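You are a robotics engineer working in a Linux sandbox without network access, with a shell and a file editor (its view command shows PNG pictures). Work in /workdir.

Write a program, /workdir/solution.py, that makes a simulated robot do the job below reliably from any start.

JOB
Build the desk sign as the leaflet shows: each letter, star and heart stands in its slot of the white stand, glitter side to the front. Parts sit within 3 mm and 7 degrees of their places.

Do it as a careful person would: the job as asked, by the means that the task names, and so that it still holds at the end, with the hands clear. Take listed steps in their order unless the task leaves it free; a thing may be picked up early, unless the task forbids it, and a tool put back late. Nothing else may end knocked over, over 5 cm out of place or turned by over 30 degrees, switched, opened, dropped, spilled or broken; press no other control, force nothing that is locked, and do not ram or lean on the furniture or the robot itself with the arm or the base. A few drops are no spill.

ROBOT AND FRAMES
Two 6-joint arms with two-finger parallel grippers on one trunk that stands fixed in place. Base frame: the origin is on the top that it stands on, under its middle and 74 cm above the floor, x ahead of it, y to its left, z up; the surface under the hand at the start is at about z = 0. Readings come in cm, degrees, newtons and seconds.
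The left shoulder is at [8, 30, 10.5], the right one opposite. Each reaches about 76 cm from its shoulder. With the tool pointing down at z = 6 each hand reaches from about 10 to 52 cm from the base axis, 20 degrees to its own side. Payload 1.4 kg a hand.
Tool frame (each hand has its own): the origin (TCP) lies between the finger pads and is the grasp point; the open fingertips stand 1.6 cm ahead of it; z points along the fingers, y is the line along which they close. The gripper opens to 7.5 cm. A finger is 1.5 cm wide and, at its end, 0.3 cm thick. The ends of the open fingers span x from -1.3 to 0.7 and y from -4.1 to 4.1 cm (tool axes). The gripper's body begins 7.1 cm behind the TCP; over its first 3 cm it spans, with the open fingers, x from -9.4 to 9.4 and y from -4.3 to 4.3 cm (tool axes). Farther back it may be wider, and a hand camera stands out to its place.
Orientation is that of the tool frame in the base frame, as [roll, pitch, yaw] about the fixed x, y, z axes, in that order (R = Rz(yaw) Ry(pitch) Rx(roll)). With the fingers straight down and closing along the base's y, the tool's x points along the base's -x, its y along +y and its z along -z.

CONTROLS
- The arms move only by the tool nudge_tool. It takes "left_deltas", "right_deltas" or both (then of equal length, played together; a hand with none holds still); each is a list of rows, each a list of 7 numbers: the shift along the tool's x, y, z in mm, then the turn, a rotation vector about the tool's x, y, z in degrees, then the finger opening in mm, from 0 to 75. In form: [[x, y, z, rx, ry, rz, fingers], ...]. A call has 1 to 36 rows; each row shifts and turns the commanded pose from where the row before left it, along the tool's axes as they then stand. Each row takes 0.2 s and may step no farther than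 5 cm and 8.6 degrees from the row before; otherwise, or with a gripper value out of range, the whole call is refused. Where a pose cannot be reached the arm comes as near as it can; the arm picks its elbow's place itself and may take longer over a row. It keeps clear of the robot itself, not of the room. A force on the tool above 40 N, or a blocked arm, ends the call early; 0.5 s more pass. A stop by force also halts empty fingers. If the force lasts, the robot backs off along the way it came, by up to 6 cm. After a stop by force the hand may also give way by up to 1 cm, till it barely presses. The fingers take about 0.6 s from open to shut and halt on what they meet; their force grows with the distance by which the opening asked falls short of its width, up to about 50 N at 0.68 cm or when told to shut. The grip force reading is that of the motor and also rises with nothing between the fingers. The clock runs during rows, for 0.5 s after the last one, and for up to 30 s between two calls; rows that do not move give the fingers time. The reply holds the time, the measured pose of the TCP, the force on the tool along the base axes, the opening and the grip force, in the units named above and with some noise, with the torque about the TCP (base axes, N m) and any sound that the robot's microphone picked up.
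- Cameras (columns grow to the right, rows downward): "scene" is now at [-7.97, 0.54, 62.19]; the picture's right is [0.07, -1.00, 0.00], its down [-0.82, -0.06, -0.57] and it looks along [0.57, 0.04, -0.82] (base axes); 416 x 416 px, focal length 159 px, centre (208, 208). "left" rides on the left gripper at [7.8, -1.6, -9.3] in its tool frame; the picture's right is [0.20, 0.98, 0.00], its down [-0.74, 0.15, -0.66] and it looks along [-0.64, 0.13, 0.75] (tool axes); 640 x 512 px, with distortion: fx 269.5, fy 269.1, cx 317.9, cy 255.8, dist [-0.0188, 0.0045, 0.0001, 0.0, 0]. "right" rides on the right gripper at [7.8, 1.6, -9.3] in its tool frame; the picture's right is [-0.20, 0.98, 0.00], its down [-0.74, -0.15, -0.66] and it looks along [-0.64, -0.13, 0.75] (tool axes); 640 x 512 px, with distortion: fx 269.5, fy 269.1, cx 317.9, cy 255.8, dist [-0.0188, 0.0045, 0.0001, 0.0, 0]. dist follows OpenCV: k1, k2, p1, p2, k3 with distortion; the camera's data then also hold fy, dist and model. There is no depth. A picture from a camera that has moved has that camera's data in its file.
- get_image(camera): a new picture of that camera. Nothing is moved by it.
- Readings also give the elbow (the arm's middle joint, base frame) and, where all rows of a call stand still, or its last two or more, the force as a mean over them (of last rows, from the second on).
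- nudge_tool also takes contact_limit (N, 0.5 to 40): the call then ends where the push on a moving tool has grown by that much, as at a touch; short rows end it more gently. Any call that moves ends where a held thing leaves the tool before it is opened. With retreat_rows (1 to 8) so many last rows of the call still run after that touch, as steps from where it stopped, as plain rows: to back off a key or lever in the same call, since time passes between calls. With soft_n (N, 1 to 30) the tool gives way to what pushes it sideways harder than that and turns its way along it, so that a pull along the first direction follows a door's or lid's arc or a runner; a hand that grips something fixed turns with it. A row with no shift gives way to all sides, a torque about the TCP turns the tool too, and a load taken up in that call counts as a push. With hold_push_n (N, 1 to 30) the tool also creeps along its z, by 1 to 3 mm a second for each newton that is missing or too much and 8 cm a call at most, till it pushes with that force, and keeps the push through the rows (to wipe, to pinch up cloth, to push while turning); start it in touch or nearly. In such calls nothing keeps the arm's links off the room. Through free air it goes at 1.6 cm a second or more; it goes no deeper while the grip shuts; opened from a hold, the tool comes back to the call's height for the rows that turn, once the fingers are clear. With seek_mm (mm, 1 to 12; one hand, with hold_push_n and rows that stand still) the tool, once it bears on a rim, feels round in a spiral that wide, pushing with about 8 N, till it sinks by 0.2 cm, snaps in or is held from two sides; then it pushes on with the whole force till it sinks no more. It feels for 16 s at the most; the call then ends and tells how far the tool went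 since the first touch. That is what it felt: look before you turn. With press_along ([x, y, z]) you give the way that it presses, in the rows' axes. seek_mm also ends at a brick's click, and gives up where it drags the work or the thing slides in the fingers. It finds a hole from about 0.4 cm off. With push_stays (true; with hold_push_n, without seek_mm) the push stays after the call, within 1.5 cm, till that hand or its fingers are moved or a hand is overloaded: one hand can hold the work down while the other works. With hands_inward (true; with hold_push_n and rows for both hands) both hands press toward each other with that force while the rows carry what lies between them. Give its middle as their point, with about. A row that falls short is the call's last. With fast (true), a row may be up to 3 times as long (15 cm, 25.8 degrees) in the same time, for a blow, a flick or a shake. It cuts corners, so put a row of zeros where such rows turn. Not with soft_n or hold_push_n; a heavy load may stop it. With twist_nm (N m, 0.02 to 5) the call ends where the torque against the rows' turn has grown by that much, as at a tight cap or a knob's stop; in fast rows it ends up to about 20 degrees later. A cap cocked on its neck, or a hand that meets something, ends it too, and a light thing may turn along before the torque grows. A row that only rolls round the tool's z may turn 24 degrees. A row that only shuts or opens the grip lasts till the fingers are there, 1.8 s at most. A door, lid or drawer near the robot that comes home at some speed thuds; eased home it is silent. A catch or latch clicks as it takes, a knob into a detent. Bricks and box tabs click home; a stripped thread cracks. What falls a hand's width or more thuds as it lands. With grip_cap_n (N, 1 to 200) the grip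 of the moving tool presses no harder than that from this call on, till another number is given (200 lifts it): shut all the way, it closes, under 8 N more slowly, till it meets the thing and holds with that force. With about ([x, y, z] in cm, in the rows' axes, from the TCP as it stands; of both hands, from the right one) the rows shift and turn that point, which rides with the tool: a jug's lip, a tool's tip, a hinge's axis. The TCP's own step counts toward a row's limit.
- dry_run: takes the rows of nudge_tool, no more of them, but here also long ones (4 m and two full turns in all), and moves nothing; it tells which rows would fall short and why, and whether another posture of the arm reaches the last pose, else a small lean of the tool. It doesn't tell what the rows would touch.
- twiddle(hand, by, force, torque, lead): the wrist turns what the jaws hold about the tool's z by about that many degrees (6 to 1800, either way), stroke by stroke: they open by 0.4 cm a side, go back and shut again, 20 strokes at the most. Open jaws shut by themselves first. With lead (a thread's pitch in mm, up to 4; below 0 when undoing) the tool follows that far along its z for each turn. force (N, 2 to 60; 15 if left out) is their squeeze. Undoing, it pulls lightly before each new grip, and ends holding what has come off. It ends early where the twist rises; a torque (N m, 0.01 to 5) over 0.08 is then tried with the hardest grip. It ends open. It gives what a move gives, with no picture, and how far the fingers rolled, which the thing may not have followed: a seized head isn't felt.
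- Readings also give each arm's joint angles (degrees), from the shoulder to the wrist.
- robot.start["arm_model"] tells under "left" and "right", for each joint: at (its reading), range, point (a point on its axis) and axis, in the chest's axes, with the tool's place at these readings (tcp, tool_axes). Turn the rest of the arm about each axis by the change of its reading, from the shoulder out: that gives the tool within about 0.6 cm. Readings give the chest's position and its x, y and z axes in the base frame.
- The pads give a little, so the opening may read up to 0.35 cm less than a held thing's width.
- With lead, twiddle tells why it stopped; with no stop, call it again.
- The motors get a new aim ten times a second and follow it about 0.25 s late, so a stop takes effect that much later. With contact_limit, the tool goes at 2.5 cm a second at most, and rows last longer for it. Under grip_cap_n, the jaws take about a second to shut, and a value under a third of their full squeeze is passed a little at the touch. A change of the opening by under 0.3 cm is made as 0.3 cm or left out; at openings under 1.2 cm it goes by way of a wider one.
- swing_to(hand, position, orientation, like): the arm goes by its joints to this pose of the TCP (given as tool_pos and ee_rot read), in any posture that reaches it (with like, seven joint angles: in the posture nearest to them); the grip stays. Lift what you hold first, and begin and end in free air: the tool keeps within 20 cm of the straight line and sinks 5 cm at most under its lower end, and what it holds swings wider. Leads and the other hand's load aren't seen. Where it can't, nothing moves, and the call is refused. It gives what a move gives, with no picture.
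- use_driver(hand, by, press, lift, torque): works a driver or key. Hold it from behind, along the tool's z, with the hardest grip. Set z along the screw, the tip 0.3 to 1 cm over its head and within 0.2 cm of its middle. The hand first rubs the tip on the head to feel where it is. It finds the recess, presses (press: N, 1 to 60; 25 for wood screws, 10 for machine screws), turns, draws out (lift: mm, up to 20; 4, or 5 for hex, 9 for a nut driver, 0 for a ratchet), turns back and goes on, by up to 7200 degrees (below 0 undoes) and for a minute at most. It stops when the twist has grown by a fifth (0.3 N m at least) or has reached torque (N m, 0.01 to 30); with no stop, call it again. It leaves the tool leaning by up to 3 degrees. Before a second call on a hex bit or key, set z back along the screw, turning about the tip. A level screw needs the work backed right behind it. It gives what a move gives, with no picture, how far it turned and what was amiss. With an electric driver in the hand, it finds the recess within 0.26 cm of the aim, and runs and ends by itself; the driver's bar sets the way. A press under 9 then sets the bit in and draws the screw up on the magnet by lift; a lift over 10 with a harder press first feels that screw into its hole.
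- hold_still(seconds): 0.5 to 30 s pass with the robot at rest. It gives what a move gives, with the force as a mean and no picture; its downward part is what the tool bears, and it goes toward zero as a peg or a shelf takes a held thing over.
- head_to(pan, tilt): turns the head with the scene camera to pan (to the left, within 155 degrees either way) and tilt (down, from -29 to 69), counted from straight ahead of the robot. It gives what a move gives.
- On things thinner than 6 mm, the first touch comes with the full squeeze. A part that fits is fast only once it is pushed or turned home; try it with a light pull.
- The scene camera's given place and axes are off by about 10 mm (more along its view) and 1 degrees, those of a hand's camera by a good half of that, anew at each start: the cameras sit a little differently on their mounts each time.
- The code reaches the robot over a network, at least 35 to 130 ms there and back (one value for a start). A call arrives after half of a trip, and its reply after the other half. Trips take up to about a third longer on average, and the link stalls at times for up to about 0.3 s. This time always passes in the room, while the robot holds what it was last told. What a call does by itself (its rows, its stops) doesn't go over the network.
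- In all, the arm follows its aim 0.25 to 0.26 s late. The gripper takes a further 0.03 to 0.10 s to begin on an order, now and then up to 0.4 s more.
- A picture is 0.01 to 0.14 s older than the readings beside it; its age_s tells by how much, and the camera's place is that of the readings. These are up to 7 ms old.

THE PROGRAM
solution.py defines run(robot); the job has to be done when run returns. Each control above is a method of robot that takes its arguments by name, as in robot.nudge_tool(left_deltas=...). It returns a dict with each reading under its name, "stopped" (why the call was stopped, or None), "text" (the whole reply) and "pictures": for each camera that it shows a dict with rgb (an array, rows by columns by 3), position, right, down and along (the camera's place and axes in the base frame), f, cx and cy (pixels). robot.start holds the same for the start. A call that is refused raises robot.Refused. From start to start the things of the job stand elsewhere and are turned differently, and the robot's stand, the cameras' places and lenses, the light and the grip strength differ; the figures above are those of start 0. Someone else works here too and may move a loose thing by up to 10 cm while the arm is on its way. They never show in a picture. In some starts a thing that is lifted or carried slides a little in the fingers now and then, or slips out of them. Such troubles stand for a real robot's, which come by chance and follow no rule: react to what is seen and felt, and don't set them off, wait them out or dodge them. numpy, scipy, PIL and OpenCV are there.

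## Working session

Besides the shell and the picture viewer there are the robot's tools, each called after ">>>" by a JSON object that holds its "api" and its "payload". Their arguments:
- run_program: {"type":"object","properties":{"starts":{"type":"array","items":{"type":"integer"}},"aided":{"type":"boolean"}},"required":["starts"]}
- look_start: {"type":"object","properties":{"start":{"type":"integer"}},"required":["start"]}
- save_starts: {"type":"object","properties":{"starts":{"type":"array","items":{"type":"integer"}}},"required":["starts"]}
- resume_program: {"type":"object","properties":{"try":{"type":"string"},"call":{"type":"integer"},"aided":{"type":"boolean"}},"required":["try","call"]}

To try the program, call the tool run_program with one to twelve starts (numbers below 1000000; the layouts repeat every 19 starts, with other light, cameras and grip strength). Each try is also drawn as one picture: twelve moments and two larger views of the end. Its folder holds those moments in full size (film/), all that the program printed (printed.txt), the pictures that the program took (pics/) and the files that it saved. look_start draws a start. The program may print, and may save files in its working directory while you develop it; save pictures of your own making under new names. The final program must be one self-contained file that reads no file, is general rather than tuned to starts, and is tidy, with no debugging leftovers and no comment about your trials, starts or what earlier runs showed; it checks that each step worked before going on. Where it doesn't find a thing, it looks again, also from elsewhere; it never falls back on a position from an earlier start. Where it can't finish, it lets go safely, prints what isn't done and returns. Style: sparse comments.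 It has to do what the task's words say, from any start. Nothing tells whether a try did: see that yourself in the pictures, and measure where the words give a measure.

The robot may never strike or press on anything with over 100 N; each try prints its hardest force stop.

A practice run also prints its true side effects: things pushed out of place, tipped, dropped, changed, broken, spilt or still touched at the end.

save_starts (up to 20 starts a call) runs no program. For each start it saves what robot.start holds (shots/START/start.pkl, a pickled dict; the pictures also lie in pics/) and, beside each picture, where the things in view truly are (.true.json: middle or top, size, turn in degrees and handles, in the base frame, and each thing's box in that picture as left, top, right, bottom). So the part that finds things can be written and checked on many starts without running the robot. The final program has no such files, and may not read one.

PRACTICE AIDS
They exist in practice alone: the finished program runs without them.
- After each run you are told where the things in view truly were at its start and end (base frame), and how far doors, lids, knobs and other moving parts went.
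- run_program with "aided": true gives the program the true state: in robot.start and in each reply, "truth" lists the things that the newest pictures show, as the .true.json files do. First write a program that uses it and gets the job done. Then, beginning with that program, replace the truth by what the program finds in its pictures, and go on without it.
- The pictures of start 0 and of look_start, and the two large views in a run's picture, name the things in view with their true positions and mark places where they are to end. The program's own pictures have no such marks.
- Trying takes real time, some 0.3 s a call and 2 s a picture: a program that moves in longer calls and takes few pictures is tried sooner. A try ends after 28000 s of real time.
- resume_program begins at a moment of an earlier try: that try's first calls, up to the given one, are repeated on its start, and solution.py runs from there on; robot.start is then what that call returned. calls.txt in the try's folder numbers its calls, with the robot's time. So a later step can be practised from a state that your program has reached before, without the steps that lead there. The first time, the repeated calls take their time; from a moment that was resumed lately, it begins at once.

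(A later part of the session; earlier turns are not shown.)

View /workdir/z.png

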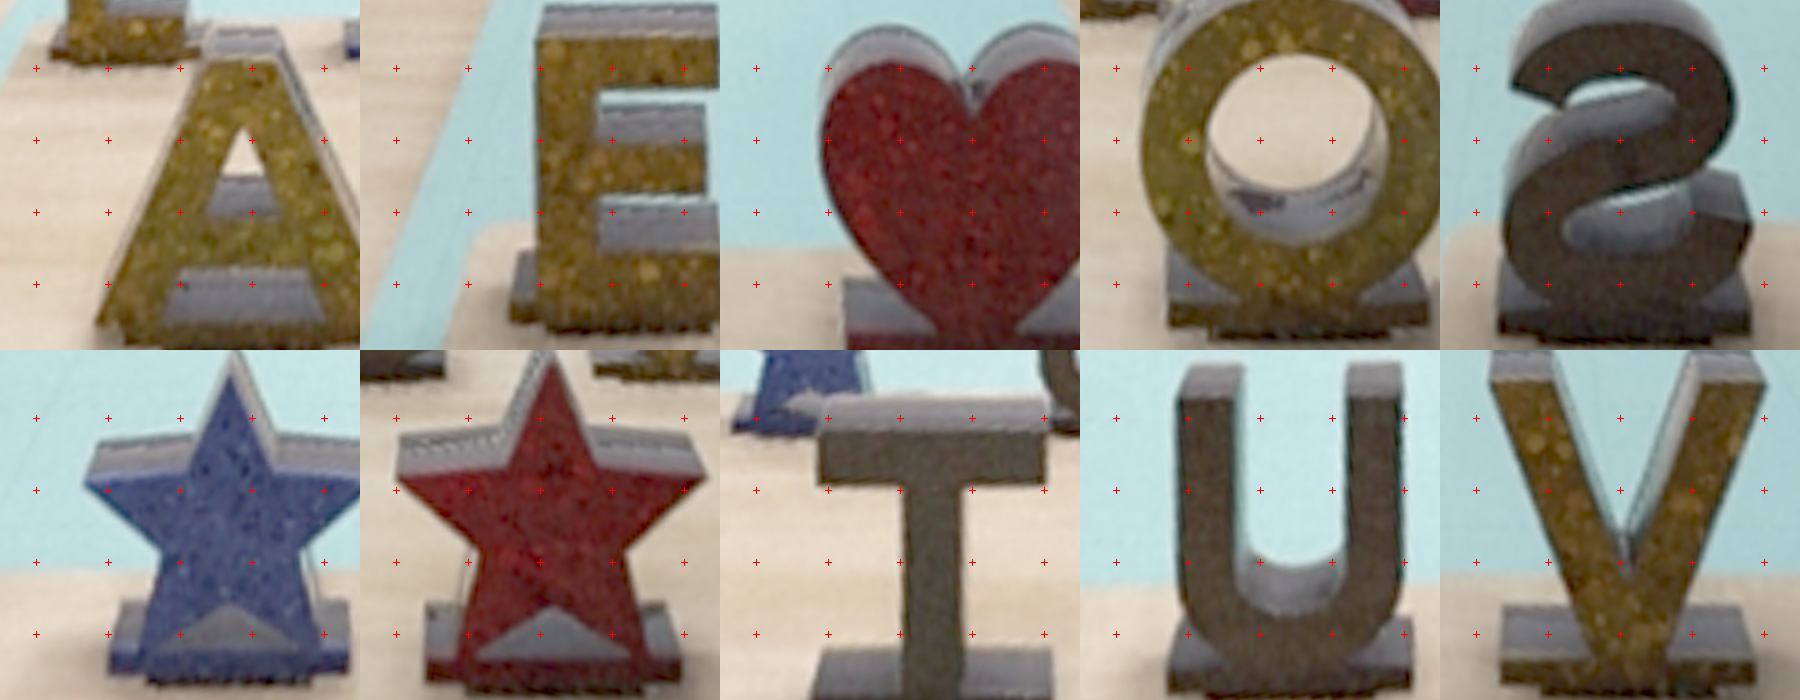

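```bash
cd /workdir; ls -la . src dev runs; cat src/a_base.py
```

```text
.:
total 13124
drwxr-xr-x  8 agent agent    4096 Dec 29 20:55 .
drwxr-xr-x 22 root  root     4096 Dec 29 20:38 ..
-rw-r--r--  1 agent agent 5459644 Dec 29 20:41 all_scene.png
drwxr-xr-x  2 agent agent    4096 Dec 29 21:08 dev
drwxr-xr-x  2 agent agent    4096 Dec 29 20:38 pics
drwxr-xr-x 10 agent agent    4096 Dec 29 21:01 runs
drwxr-xr-x 22 agent agent    4096 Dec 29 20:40 shots
-rw-r--r--  1 agent agent    5030 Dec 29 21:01 solution.py
drwxr-xr-x  2 agent agent    4096 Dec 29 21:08 src
drwxr-xr-x  3 agent agent    4096 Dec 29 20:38 start0
-rw-r--r--  1 agent agent     477 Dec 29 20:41 tab.py
-rw-r--r--  1 agent agent 1383237 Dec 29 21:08 z.png
-rw-r--r--  1 agent agent 3538192 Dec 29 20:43 z2.png
-rw-r--r--  1 agent agent 3010337 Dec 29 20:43 z3.png

dev:
total 241256
drwxr-xr-x 2 agent agent      4096 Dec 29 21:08 .
drwxr-xr-x 8 agent agent      4096 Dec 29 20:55 ..
-rw-r--r-- 1 agent agent       648 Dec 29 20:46 an2.py
-rw-r--r-- 1 agent agent      1626 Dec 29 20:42 e1.py
-rw-r--r-- 1 agent agent      1168 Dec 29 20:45 e2.py
-rw-r--r-- 1 agent agent      1289 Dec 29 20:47 e3.py
-rw-r--r-- 1 agent agent       887 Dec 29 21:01 e4.py
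-rw-r--r-- 1 agent agent      2033 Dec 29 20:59 err.py
-rw-r--r-- 1 agent agent      1966 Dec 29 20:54 fing.py
-rw-r--r-- 1 agent agent      4206 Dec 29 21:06 fing2.py
-rw-r--r-- 1 agent agent      2683 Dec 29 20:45 fitstand.py
-rw-r--r-- 1 agent agent       678 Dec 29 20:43 grid.py
-rw-r--r-- 1 agent agent      1825 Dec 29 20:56 lib.py
-rw-r--r-- 1 agent agent 245779013 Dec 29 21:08 rect.pkl
-rw-r--r-- 1 agent agent      2966 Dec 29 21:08 rect.py
-rw-r--r-- 1 agent agent       531 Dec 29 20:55 t1.py
-rw-r--r-- 1 agent agent   1177880 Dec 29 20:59 track.pkl
-rw-r--r-- 1 agent agent      2092 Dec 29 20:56 track.py
-rw-r--r-- 1 agent agent      1246 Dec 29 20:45 vis0.py
-rw-r--r-- 1 agent agent      4143 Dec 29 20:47 xlib.py

runs:
total 64
drwxr-xr-x 10 agent agent  4096 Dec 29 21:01 .
drwxr-xr-x  8 agent agent  4096 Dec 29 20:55 ..
drwxr-xr-x  3 agent agent  4096 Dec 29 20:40 002_start1
drwxr-xr-x  4 agent agent  4096 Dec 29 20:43 003_start0
drwxr-xr-x  4 agent agent  4096 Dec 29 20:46 004_start0
drwxr-xr-x  4 agent agent  4096 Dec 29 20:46 004_start3
drwxr-xr-x  4 agent agent 12288 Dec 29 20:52 005_start0
drwxr-xr-x  4 agent agent 12288 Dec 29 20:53 005_start10
drwxr-xr-x  4 agent agent 12288 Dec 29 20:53 005_start14
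drwxr-xr-x  4 agent agent  4096 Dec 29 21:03 006_start0

src:
total 44
drwxr-xr-x 2 agent agent 4096 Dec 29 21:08 .
drwxr-xr-x 8 agent agent 4096 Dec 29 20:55 ..
-rw-r--r-- 1 agent agent 4595 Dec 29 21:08 a_base.py
-rw-r--r-- 1 agent agent 6808 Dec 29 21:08 b_shapes.py
-rw-r--r-- 1 agent agent 8843 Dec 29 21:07 c_vision.py
-rw-r--r-- 1 agent agent 6764 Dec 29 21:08 d_filter.py
"""Builds the desk sign: moves each letter, star and heart from its holder into its slot.

Lengths are in cm and angles in radians, unless a name or a call says otherwise.
"""
import itertools

import cv2
import numpy as np
from scipy.spatial.transform import Rotation

DEG = np.pi / 180
HANDS = ("left", "right")


# ---------------------------------------------------------------- poses

def turn(v):
    return cv2.Rodrigues(np.array(v, float))[0]


def turn_of(R):
    return Rotation.from_matrix(R[:3, :3]).as_rotvec()


def pose(p=(0, 0, 0), R=None):
    T = np.eye(4)
    T[:3, 3] = p
    if R is not None:
        T[:3, :3] = R
    return T


def step(v):
    return pose(v[:3], turn(v[3:6]))


def step_of(T):
    return np.r_[T[:3, 3], turn_of(T)]


def planar(x, y, z, yaw):
    return pose((x, y, z), turn((0, 0, yaw)))


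def yaw_of(T):
    return np.arctan2(T[1, 0], T[0, 0])


def inv(T):
    return pose(-T[:3, :3].T @ T[:3, 3], T[:3, :3].T)


def adjoint(T):
    A = np.zeros((6, 6))
    A[:3, :3] = A[3:, 3:] = T[:3, :3]
    A[:3, 3:] = np.cross(T[:3, 3], T[:3, :3].T).T
    return A


def apply(T, P):
    return np.asarray(P) @ T[:3, :3].T + T[:3, 3]


def unit(v):
    v = np.asarray(v, float)
    return v / (np.linalg.norm(v, axis=-1, keepdims=True) + 1e-12)


def frame(x, y, z, p):
    U, _, V = np.linalg.svd(np.array([x, y, z], float).T)
    return pose(p, U @ V)


def lifted(T, dz):
    return pose((0, 0, dz)) @ T


DOWN = np.diag([-1.0, 1, -1])


def tool_at(p, yaw=0.0, lean=0.0):
    """Fingers down; the camera looks toward yaw, and lean swings the fingertips that way."""
    return pose(p, turn((0, 0, yaw)) @ DOWN @ turn((0, -lean, 0)))


class Kinematics:
    """Joints: base yaw, shoulder, elbow, wrist pitch, wrist yaw, roll."""

    def __init__(self, start, hand):
        model = start["arm_model"][hand]
        point = np.array(model["point"]) + start["chest position"]
        axis = unit(model["axis"])
        tool = frame(*model["tool_axes"], np.add(model["tcp"], start["chest position"]))
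        self.base = np.r_[point[0, :2], point[1, 2]]
        self.offset = np.linalg.norm((point[1] - point[0])[:2])
        upper, fore = point[3] - point[1], point[4] - point[3]
        self.upper, self.fore = np.linalg.norm(upper), np.linalg.norm(fore)
        self.crank = model["at"][3] * DEG - np.arctan2(np.cross(upper, fore) @ axis[3], upper @ fore)
        wrist = point[6] + axis[6] * ((point[5] - point[6]) @ axis[6])
        self.link = np.linalg.norm(wrist - point[4])
        self.tip = -apply(inv(tool), wrist)
        span = np.array(model["range"])[[0, 1, 3, 4, 5, 6]]
        span[0] = np.abs(span[0]).min() * np.array([-1, 1])
        span[4] -= 90
        self.span = span * DEG

    def chain(self, q):
        """The tool's pose, and a point and the axis of each joint."""
        R = turn((0, 0, q[0]))
        across = R[:, 1]
        pitch = np.cumsum(q[1:4])
        out = [R @ (np.sin(a), 0, np.cos(a)) for a in (pitch[0], pitch[1] - self.crank, pitch[2])]
        shoulder = self.base + R[:, 0] * self.offset
        elbow = shoulder + self.upper * out[0]
        knuckle = elbow + self.fore * out[1]
        wrist = knuckle + self.link * out[2]
        bent = R @ turn((0, pitch[2], 0)) @ turn((q[4], 0, 0))
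        R = bent @ turn((0, 0, q[5]))
        return (pose(wrist + R @ self.tip, R), np.array([self.base, shoulder, elbow, knuckle, wrist, wrist]),
                np.array([(0, 0, 1), across, across, across, bent[:, 0], bent[:, 2]]))

    def forward(self, q):
        return self.chain(q)[0]

    def solve(self, T):
        """Joint angles for a tool pose, and how far they stay from their limits (below 0: out of reach)."""
        w = apply(T, -self.tip) - self.base
        yaw = np.arctan2(w[1], w[0])
        R = turn((0, 0, -yaw)) @ T[:3, :3]
        pitch = np.arctan2(R[0, 2], R[2, 2]) % (2 * np.pi)
        r = np.hypot(w[0], w[1]) - self.offset - self.link * np.sin(pitch)
        h = w[2] - self.link * np.cos(pitch)
        c = (r * r + h * h - self.upper ** 2 - self.fore ** 2) / (2 * self.upper * self.fore)
        bend = np.arccos(np.clip(c, -1, 1))
        shoulder = np.arctan2(r, h) - np.arctan2(self.fore * np.sin(bend), self.upper + self.fore * np.cos(bend))
        elbow = bend + self.crank
        q = np.array([yaw, shoulder, elbow, pitch - shoulder - elbow,
                      -np.arcsin(np.clip(R[1, 2], -1, 1)), np.arctan2(R[1, 0], R[1, 1])])
        spare = min((q - self.span[:, 0]).min(), (self.span[:, 1] - q).min(), (bend - 20 * DEG) / 2)
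        return q, spare - max(0.0, c - 1)
```

```bash
cd /workdir; cat src/b_shapes.py src/c_vision.py
```

```text
# ---------------------------------------------------------------- shapes

WALL, TABLE, MAT, WOOD, WOOD_SIDE, STONE, STONE_SIDE, SLOT, DARK, HAND = range(10)
COLOURS = np.array([(190, 190, 190), (195, 168, 125), (112, 172, 170), (200, 172, 135), (125, 112, 82),
                    (178, 175, 178), (122, 128, 128), (62, 60, 60), (48, 42, 38), (34, 35, 36)], np.float32)
UPRIGHT = pose(R=turn((90 * DEG, 0, 0)))


def area(loop):
    return np.sum(loop[:, 0] * np.roll(loop[:, 1], -1) - loop[:, 1] * np.roll(loop[:, 0], -1)) / 2


def box(x0, x1, y0, y1):
    return np.array([(x0, y0), (x1, y0), (x1, y1), (x0, y1)], float)


def arc(x, y, rx, ry, start, end, n):
    a = np.linspace(start, end, n) * DEG
    return np.c_[x + rx * np.cos(a), y + ry * np.sin(a)]


class Solid:
    """Flat faces to draw, and points along the edges to look for in pictures."""

    def __init__(self):
        self.faces = []
        self.edges = np.zeros((0, 5, 3))  # point, direction, normals of both faces, (outline only, 0, 0)

    def add_edge(self, a, b, n1, n2, gap, outline=False, trim=0.08):
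        length = np.linalg.norm(b - a)
        n = max(1, round(length / gap))
        trim = min(trim, length / 4)
        along = trim + (np.arange(n) + 0.5) / n * (length - 2 * trim)
        d = (b - a) / length
        self.edges = np.concatenate([self.edges, [(a + t * d, d, n1, n2, (outline, 0, 0)) for t in along]])

    def add_prism(self, loops, lo, hi, T, cap, side, gap, top=None):
        up = T[:3, 2]
        rims = {lo: [], hi: []}
        for k, loop in enumerate(loops):
            loop = np.array(loop, float)
            if (area(loop) > 0) != (k == 0):
                loop = loop[::-1]
            low, high = (apply(T, np.c_[loop, np.full(len(loop), z)]) for z in (lo, hi))
            rims[lo].append(low)
            rims[hi].append(high)
            normals = unit(np.cross(np.roll(low, -1, 0) - low, up))
            for i, n in enumerate(normals):
                j = (i + 1) % len(loop)
                self.faces.append(([np.array([low[i], low[j], high[j], high[i]])], n,
                                   top if top and n[2] > 0.9 else side))
                if gap:
                    self.add_edge(low[i], low[j], n, -up, gap)
                    self.add_edge(high[i], high[j], n, up, gap)
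                    if np.cross(n, normals[j]) @ up > 0:
                        self.add_edge(low[j], high[j], n, normals[j], gap, outline=top is None)
        self.faces += [(rims[lo], -up, cap), (rims[hi], up, cap)]
        return self

    def add_patch(self, loop, z, label, gap):
        rim, up = np.c_[loop, np.full(len(loop), z)], np.array([0, 0, 1.0])
        self.faces.append(([rim + 0.02 * up], up, label))
        for a, b in zip(rim, np.roll(rim, -1, 0)) if gap else ():
            self.add_edge(a, b, up, up, gap, trim=0.15)
        return self


BOARD_TOP, BOARD_SIZE = 0.8, (82.0, 34.0)
STAND_SIZE, STEP_TOP = (32.0, 9.8, 6.2), 2.2
SLOT_SIZE, SLOT_DEPTH = (2.35, 1.34), 1.2
STAND_SLOTS = ([((i - 2.5) * 5.2, 2.42, STAND_SIZE[2]) for i in range(6)]
               + [((i - 1.5) * 5.2, -2.72, STEP_TOP) for i in range(4)])
HOLDER_SIZE = (19.0, 13.0, 1.7)
HOLDER_SLOTS = [(x, 4.5, HOLDER_SIZE[2]) for x in (-6.8, 0, 6.8)] + [(x, -4.5, HOLDER_SIZE[2]) for x in (-3.6, 3.6)]
THICKNESS = 1.2


def slot_rim(x, y):
    return box(-1, 1, -1, 1) * SLOT_SIZE / 2 + (x, y)


def make_board():
    w, d = np.array(BOARD_SIZE) / 2
    solid = Solid().add_patch(box(-w - 25, w + 25, -d - 30, d + 8), -BOARD_TOP, TABLE, None)
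    solid.add_prism([box(-w, w, -d, d)], -BOARD_TOP, 0, pose(), MAT, WOOD_SIDE, 1.5)
    solid.edges = solid.edges[np.abs(solid.edges[:, 0, 2]) < 0.01]
    return solid


def make_stand():
    w, d, h = STAND_SIZE[0] / 2, STAND_SIZE[1] / 2, STAND_SIZE[2]
    profile = [(-d, 0), (d, 0), (d, h), (0, h), (0, STEP_TOP), (-d, STEP_TOP)]
    solid = Solid().add_prism([profile], -w, w, frame((0, 1, 0), (0, 0, 1), (1, 0, 0), (0, 0, 0)),
                              STONE_SIDE, STONE_SIDE, 0.7, top=STONE)
    for x, y, z in STAND_SLOTS:
        solid.add_patch(slot_rim(x, y), z, SLOT, 0.3)
    return solid


def make_holder(r=0.8):
    w, d = HOLDER_SIZE[0] / 2 - r, HOLDER_SIZE[1] / 2 - r
    corners = [(w, d), (-w, d), (-w, -d), (w, -d)]
    rim = np.vstack([arc(x, y, r, r, 90 * i, 90 * i + 90, 4) for i, (x, y) in enumerate(corners)])
    solid = Solid().add_prism([rim], 0, HOLDER_SIZE[2], pose(), WOOD, WOOD_SIDE, 0.5)
    for x, y, z in HOLDER_SLOTS:
        solid.add_patch(slot_rim(x, y), z, SLOT, 0.3)
    return solid


def make_part(loops):
    return Solid().add_prism(loops, -THICKNESS / 2, THICKNESS / 2, UPRIGHT, DARK, DARK, 0.25)


class Gripper:
    """The shape of a hand in its tool frame. The two hands are mirror images."""

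    TIP = [(0.78, 0.27, 1.68), (0.71, 0.01, 1.65), (-0.49, -0.02, 1.55), (-3.62, 0.12, -2.13)]
    NEAR = [(0.76, 2.55, -6.01), (0.82, 2.51, -5.32), (0.78, 0.76, -1.09)]
    FAR = [(0.69, 2.44, -6.79), (0.82, 2.3, -4.79), (0.82, 0.73, -1.11)]
    PLATE = [(0.8, -3.01, -6.27), (0.89, -1.8, -6.3)]

    def __init__(self, hand):
        self.side = 1 if hand == "right" else -1

    def finger(self, points, width, sign):
        return (np.array(points, float) + (0, width / 2, 0)) * (1, sign * self.side, 1)

    def outline(self, width):
        """Edges of the wide-open fingers as the hand's own camera sees them."""
        P, D = [], []
        for sign, line in ((1, self.NEAR + self.TIP[:2]), (1, self.TIP[2:]), (-1, self.FAR + self.TIP), (-1, self.PLATE)):
            line = self.finger(line, width, sign)
            for a, b in zip(line, line[1:]):
                n = int(np.clip(np.linalg.norm(b - a) / 0.25, 2, 14))
                for t in np.linspace(0.15, 0.85, n) if n > 2 else (0.4, 0.6):
                    P.append(a + t * (b - a))
                    D.append(unit(b - a) * sign * self.side)
        return np.array(P), np.array(D), np.tile([1.0, 0, 0], (len(P), 1))

    def pieces(self, width):
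        """Convex pieces that hold the whole hand."""
        def slab(*levels):
            return [(x, y, z) for z, back, thick in levels for x in (0.8, back) for y in (0, thick)]
        finger = [slab((1.7, -0.55, 0.3), (-1, -2.7, 0.8)), slab((-1, -2.7, 0.8), (-4.7, -6, 2.45)),
                  slab((-4.7, -6, 2.45), (-6.2, -9.4, 2.6), (-7.3, -9.4, 2.6))]
        plate = [(x, y, z) for x in (0.8, -2) for y in (0, -3.7) for z in (-6.1, -7.4)]
        body = [(x, y, z) for x in (0.7, -9.4) for y in (-4.3, 4.3) for z in (-7, -10)]
        motor = [(x - 4.4, y, z) for x, y in arc(0, 0, 3.2, 3.2, 0, 315, 8) for z in (-10, -20)]
        return ([self.finger(p, width, s) for p in finger for s in (1, -1)]
                + [self.finger(plate, width, -1), np.array(body), np.array(motor)])


# ---------------------------------------------------------------- pictures

TONES = np.array([[0.3, 1.2, 0], [0.5, -1.2, 1.2], [0.2, 0, -1.2]], np.float32)  # brightness, two hues
CONTRAST = ((COLOURS @ TONES)[:, None] - (COLOURS @ TONES)[None]) / (
    15 + ((COLOURS @ TONES)[:, None, :1] + (COLOURS @ TONES)[None, :, :1]) / 2)


class View:
    """A picture, freed of distortion, with the pose of its camera."""

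    def __init__(self, picture):
        rgb = np.asarray(picture["rgb"], np.float32)
        self.size = rgb.shape[1::-1]
        self.f = picture["f"]
        self.centre = np.array([picture["cx"], picture["cy"]]) - 0.5
        if "dist" in picture:
            K = np.array([[self.f, 0, self.centre[0]], [0, picture["fy"], self.centre[1]], [0, 0, 1]])
            square = K.copy()
            square[1, 1] = self.f
            maps = cv2.initUndistortRectifyMap(K, np.array(picture["dist"], float), None, square, self.size, cv2.CV_32FC1)
            rgb = np.clip(cv2.remap(rgb, *maps, cv2.INTER_CUBIC, borderMode=cv2.BORDER_REPLICATE), 0, 255)
        self.rgb = rgb
        self.tones = rgb @ TONES
        self.read = frame(picture["right"], picture["down"], picture["along"], picture["position"])
        self.T = self.read
        self.blocked = np.zeros(rgb.shape[:2], np.uint8)

    def pixels(self, P):
        return P[..., :2] / np.maximum(P[..., 2:], 1e-3) * self.f + self.centre

    def inside(self, u, border=3):
        return ((u > border) & (u < np.array(self.size) - 1 - border)).all(-1)

    def free(self, u):
        return self.inside(u) & (pick(self.blocked, u) == 0)

    def draw(self, bodies):
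        """Labels, inverse depths and body numbers of (solid, pose in the camera) pairs."""
        w, h = self.size
        labels, owner = np.zeros((h, w), np.uint8), np.full((h, w), -1, np.int8)
        nearness = np.zeros((h, w), np.float32)
        xs, ys = (((np.arange(n) - c) / self.f).astype(np.float32) for n, c in zip(self.size, self.centre))
        for number, (solid, T) in enumerate(bodies):
            for loops, normal, label in solid.faces:
                n = T[:3, :3] @ normal
                offset = n @ apply(T, loops[0][0])
                if offset > -1e-3:
                    continue
                rims = [self.pixels(P) for P in (ahead(apply(T, loop)) for loop in loops) if len(P)]
                if not rims:
                    continue
                x0, y0 = np.maximum(np.floor(rims[0].min(0)), 0).astype(int)
                x1, y1 = np.minimum(np.ceil(rims[0].max(0)) + 1, self.size).astype(int)
                if x0 >= x1 or y0 >= y1:
                    continue
                mask = np.zeros((y1 - y0, x1 - x0), np.uint8)
                cv2.fillPoly(mask, [np.round((u - (x0, y0)) * 16).astype(np.int32) for u in rims], 1, shift=4)
                a, b, c = (n / offset).astype(np.float32)
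                near = np.minimum(a * xs[None, x0:x1] + (b * ys[y0:y1, None] + c),
                                  np.float32(1 / max(apply(T, loops[0])[:, 2].min(), 0.5)))
                won = (mask > 0) & (near > nearness[y0:y1, x0:x1])
                for target, value in ((nearness, near), (labels, label), (owner, number)):
                    np.copyto(target[y0:y1, x0:x1], value, where=won)
        return labels, nearness, owner

    def normals(self, P, D):
        t = unit(self.pixels(P + 0.01 * D) - self.pixels(P))
        return np.stack([-t[..., 1], t[..., 0]], -1)

    def edges(self, bodies, border=3):
        """For each body, its edge points that should show: point, direction and expected contrast."""
        labels, nearness, _ = self.draw(bodies)
        farthest = 1 / np.maximum(cv2.erode(nearness, np.ones((3, 3), np.uint8)), 1e-4)
        found = []
        for solid, T in bodies:
            E = solid.edges
            P, D = apply(T, E[:, 0]), E[:, 1] @ T[:3, :3].T
            facing = [np.sum(E[:, k] @ T[:3, :3].T * P, 1) < 0 for k in (2, 3)]
            u, n = self.pixels(P), self.normals(P, D)
            sides = [pick(labels, u + s * n) for s in (1.6, -1.6, 2.8, -2.8)]
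            contrast = CONTRAST[sides[0], sides[1]]
            keep = (np.where(E[:, 4, 0] > 0, facing[0] ^ facing[1], facing[0] | facing[1]) & (P[:, 2] > 1)
                    & self.inside(u, border) & (P[:, 2] < pick(farthest, u) + 0.15)
                    & (sides[0] == sides[2]) & (sides[1] == sides[3]) & (np.linalg.norm(contrast, axis=1) > 0.3))
            found.append((E[keep, 0], E[keep, 1], contrast[keep]))
        return found

    def match(self, P, D, contrast, reach):
        """Looks across each edge point for the expected contrast: where it lies, and how clear it is."""
        u, n = self.pixels(P), self.normals(P, D)
        s = np.arange(-2 * reach - 3, 2 * reach + 4) / 2
        line = u[:, None] + s[:, None] * n[:, None]
        along = n[:, None, ::-1] * (1, -1)
        tones = sum(sample(self.tones, line + k * along) for k in (-1, 0, 1)) / 3
        change = (tones[:, 4:] - tones[:, :-4]) / (15 + tones[:, :, 0].mean(1))[:, None, None]
        size = np.linalg.norm(contrast, axis=1)
        gain = np.einsum("nsk,nk->ns", change, unit(contrast))
        s = s[2:-2]
        peak = (gain[:, 1:-1] >= gain[:, 2:]) & (gain[:, 1:-1] > gain[:, :-2]) & self.free(line[:, 3:-3])
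        peak &= gain[:, 1:-1] > 0.55 * np.linalg.norm(change[:, 1:-1], axis=2)
        merit = np.minimum(gain[:, 1:-1] / size[:, None], 0.8) * peak
        best = (merit * np.exp(-0.5 * (s[1:-1] / reach) ** 2)).argmax(1)
        rows = np.arange(len(u))
        a, b, c = (gain[rows, best + k] for k in range(3))
        shift = s[best + 1] + np.clip(0.25 * (a - c) / np.minimum(a - 2 * b + c, -1e-6), -0.25, 0.25)
        clear = np.clip((merit[rows, best] - 0.12) / 0.3, 0, 1) * np.minimum(size / 0.7, 1)
        return u + shift[:, None] * n, n, clear * self.free(u)

    def agreement(self, edges, poses, width):
        """How well the picture's contrast, taken that wide, bears out the edges at each of many poses."""
        P, D, contrast = edges
        P, D = np.einsum("hij,nj->hni", poses[:, :3, :3], P) + poses[:, None, :3, 3], np.einsum("hij,nj->hni", poses[:, :3, :3], D)
        u, n = self.pixels(P), self.normals(P, D)
        soft = cv2.GaussianBlur(self.tones, (0, 0), width / 2.5)
        a, b = sample(soft, u + width * n), sample(soft, u - width * n)
        gain = np.sum((a - b) / (15 + (a[..., :1] + b[..., :1]) / 2) * contrast, -1) / np.sum(contrast ** 2, -1)
        seen = self.free(u + width * n) & self.free(u - width * n)
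        return np.where(seen, np.clip(gain, -0.4, 0.8), 0.25).mean(1)


def ahead(P, near=0.5):
    """The piece of a polygon that lies before the camera."""
    if P[:, 2].min() > near:
        return P
    kept = []
    for a, b in zip(P, np.roll(P, -1, 0)):
        if a[2] > near:
            kept.append(a)
        if (a[2] > near) != (b[2] > near):
            kept.append(a + (b - a) * (near - a[2]) / (b[2] - a[2]))
    return np.array(kept)


def pick(image, u):
    x, y = (np.clip(u[..., k] + 0.5, 0, image.shape[1 - k] - 1).astype(int) for k in (0, 1))
    return image[y, x]


def sample(image, u):
    u = np.clip(u, -10, 5000).astype(np.float32)
    return cv2.remap(image, u[..., 0], u[..., 1], cv2.INTER_LINEAR, borderMode=cv2.BORDER_REPLICATE)


def steps(v):
    T = np.tile(np.eye(4), (len(v), 1, 1))
    T[:, :3, :3], T[:, :3, 3] = Rotation.from_rotvec(v[:, 3:]).as_matrix(), v[:, :3]
    return T


def search(view, edges, T, spread, widths, count=900):
    """A wide search for a body's pose in the camera; spread is the covariance of a step in its own frame."""
    rng = np.random.default_rng(0)
    chosen = rng.permutation(len(edges[0]))[:260]
    edges = [e[chosen] for e in edges]
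    stiffness = np.linalg.inv(spread + 1e-10 * np.eye(6))
    mean, cov = np.zeros(6), spread
    for width in widths:
        v = rng.multivariate_normal(mean, cov, count, method="eigh")
        v[0] = mean
        score = view.agreement(edges, T @ steps(v), width) - 0.003 * np.sum(v @ stiffness * v, 1)
        best = v[np.argsort(-score)[:count // 30]]
        mean, cov = best[:count // 90].mean(0), 1.5 * np.cov(best.T) + 0.002 * spread
    return T @ step(mean)


def block(view, pieces, margin):
    """Marks the pixels that convex pieces, given in the camera's frame, may cover."""
    mask = np.zeros_like(view.blocked)
    for P in pieces:
        front, back = P[P[:, 2] > 0.5], P[P[:, 2] <= 0.5]
        cuts = [a + (b - a) * (a[2] - 0.5) / (a[2] - b[2]) for a in front for b in back]
        if len(front):
            u = view.pixels(np.vstack([front, *cuts]))
            cv2.fillConvexPoly(mask, cv2.convexHull(np.round(u).astype(np.int32)), 1)
    view.blocked |= cv2.dilate(mask, cv2.getStructuringElement(cv2.MORPH_ELLIPSE, (2 * margin + 1,) * 2))
```

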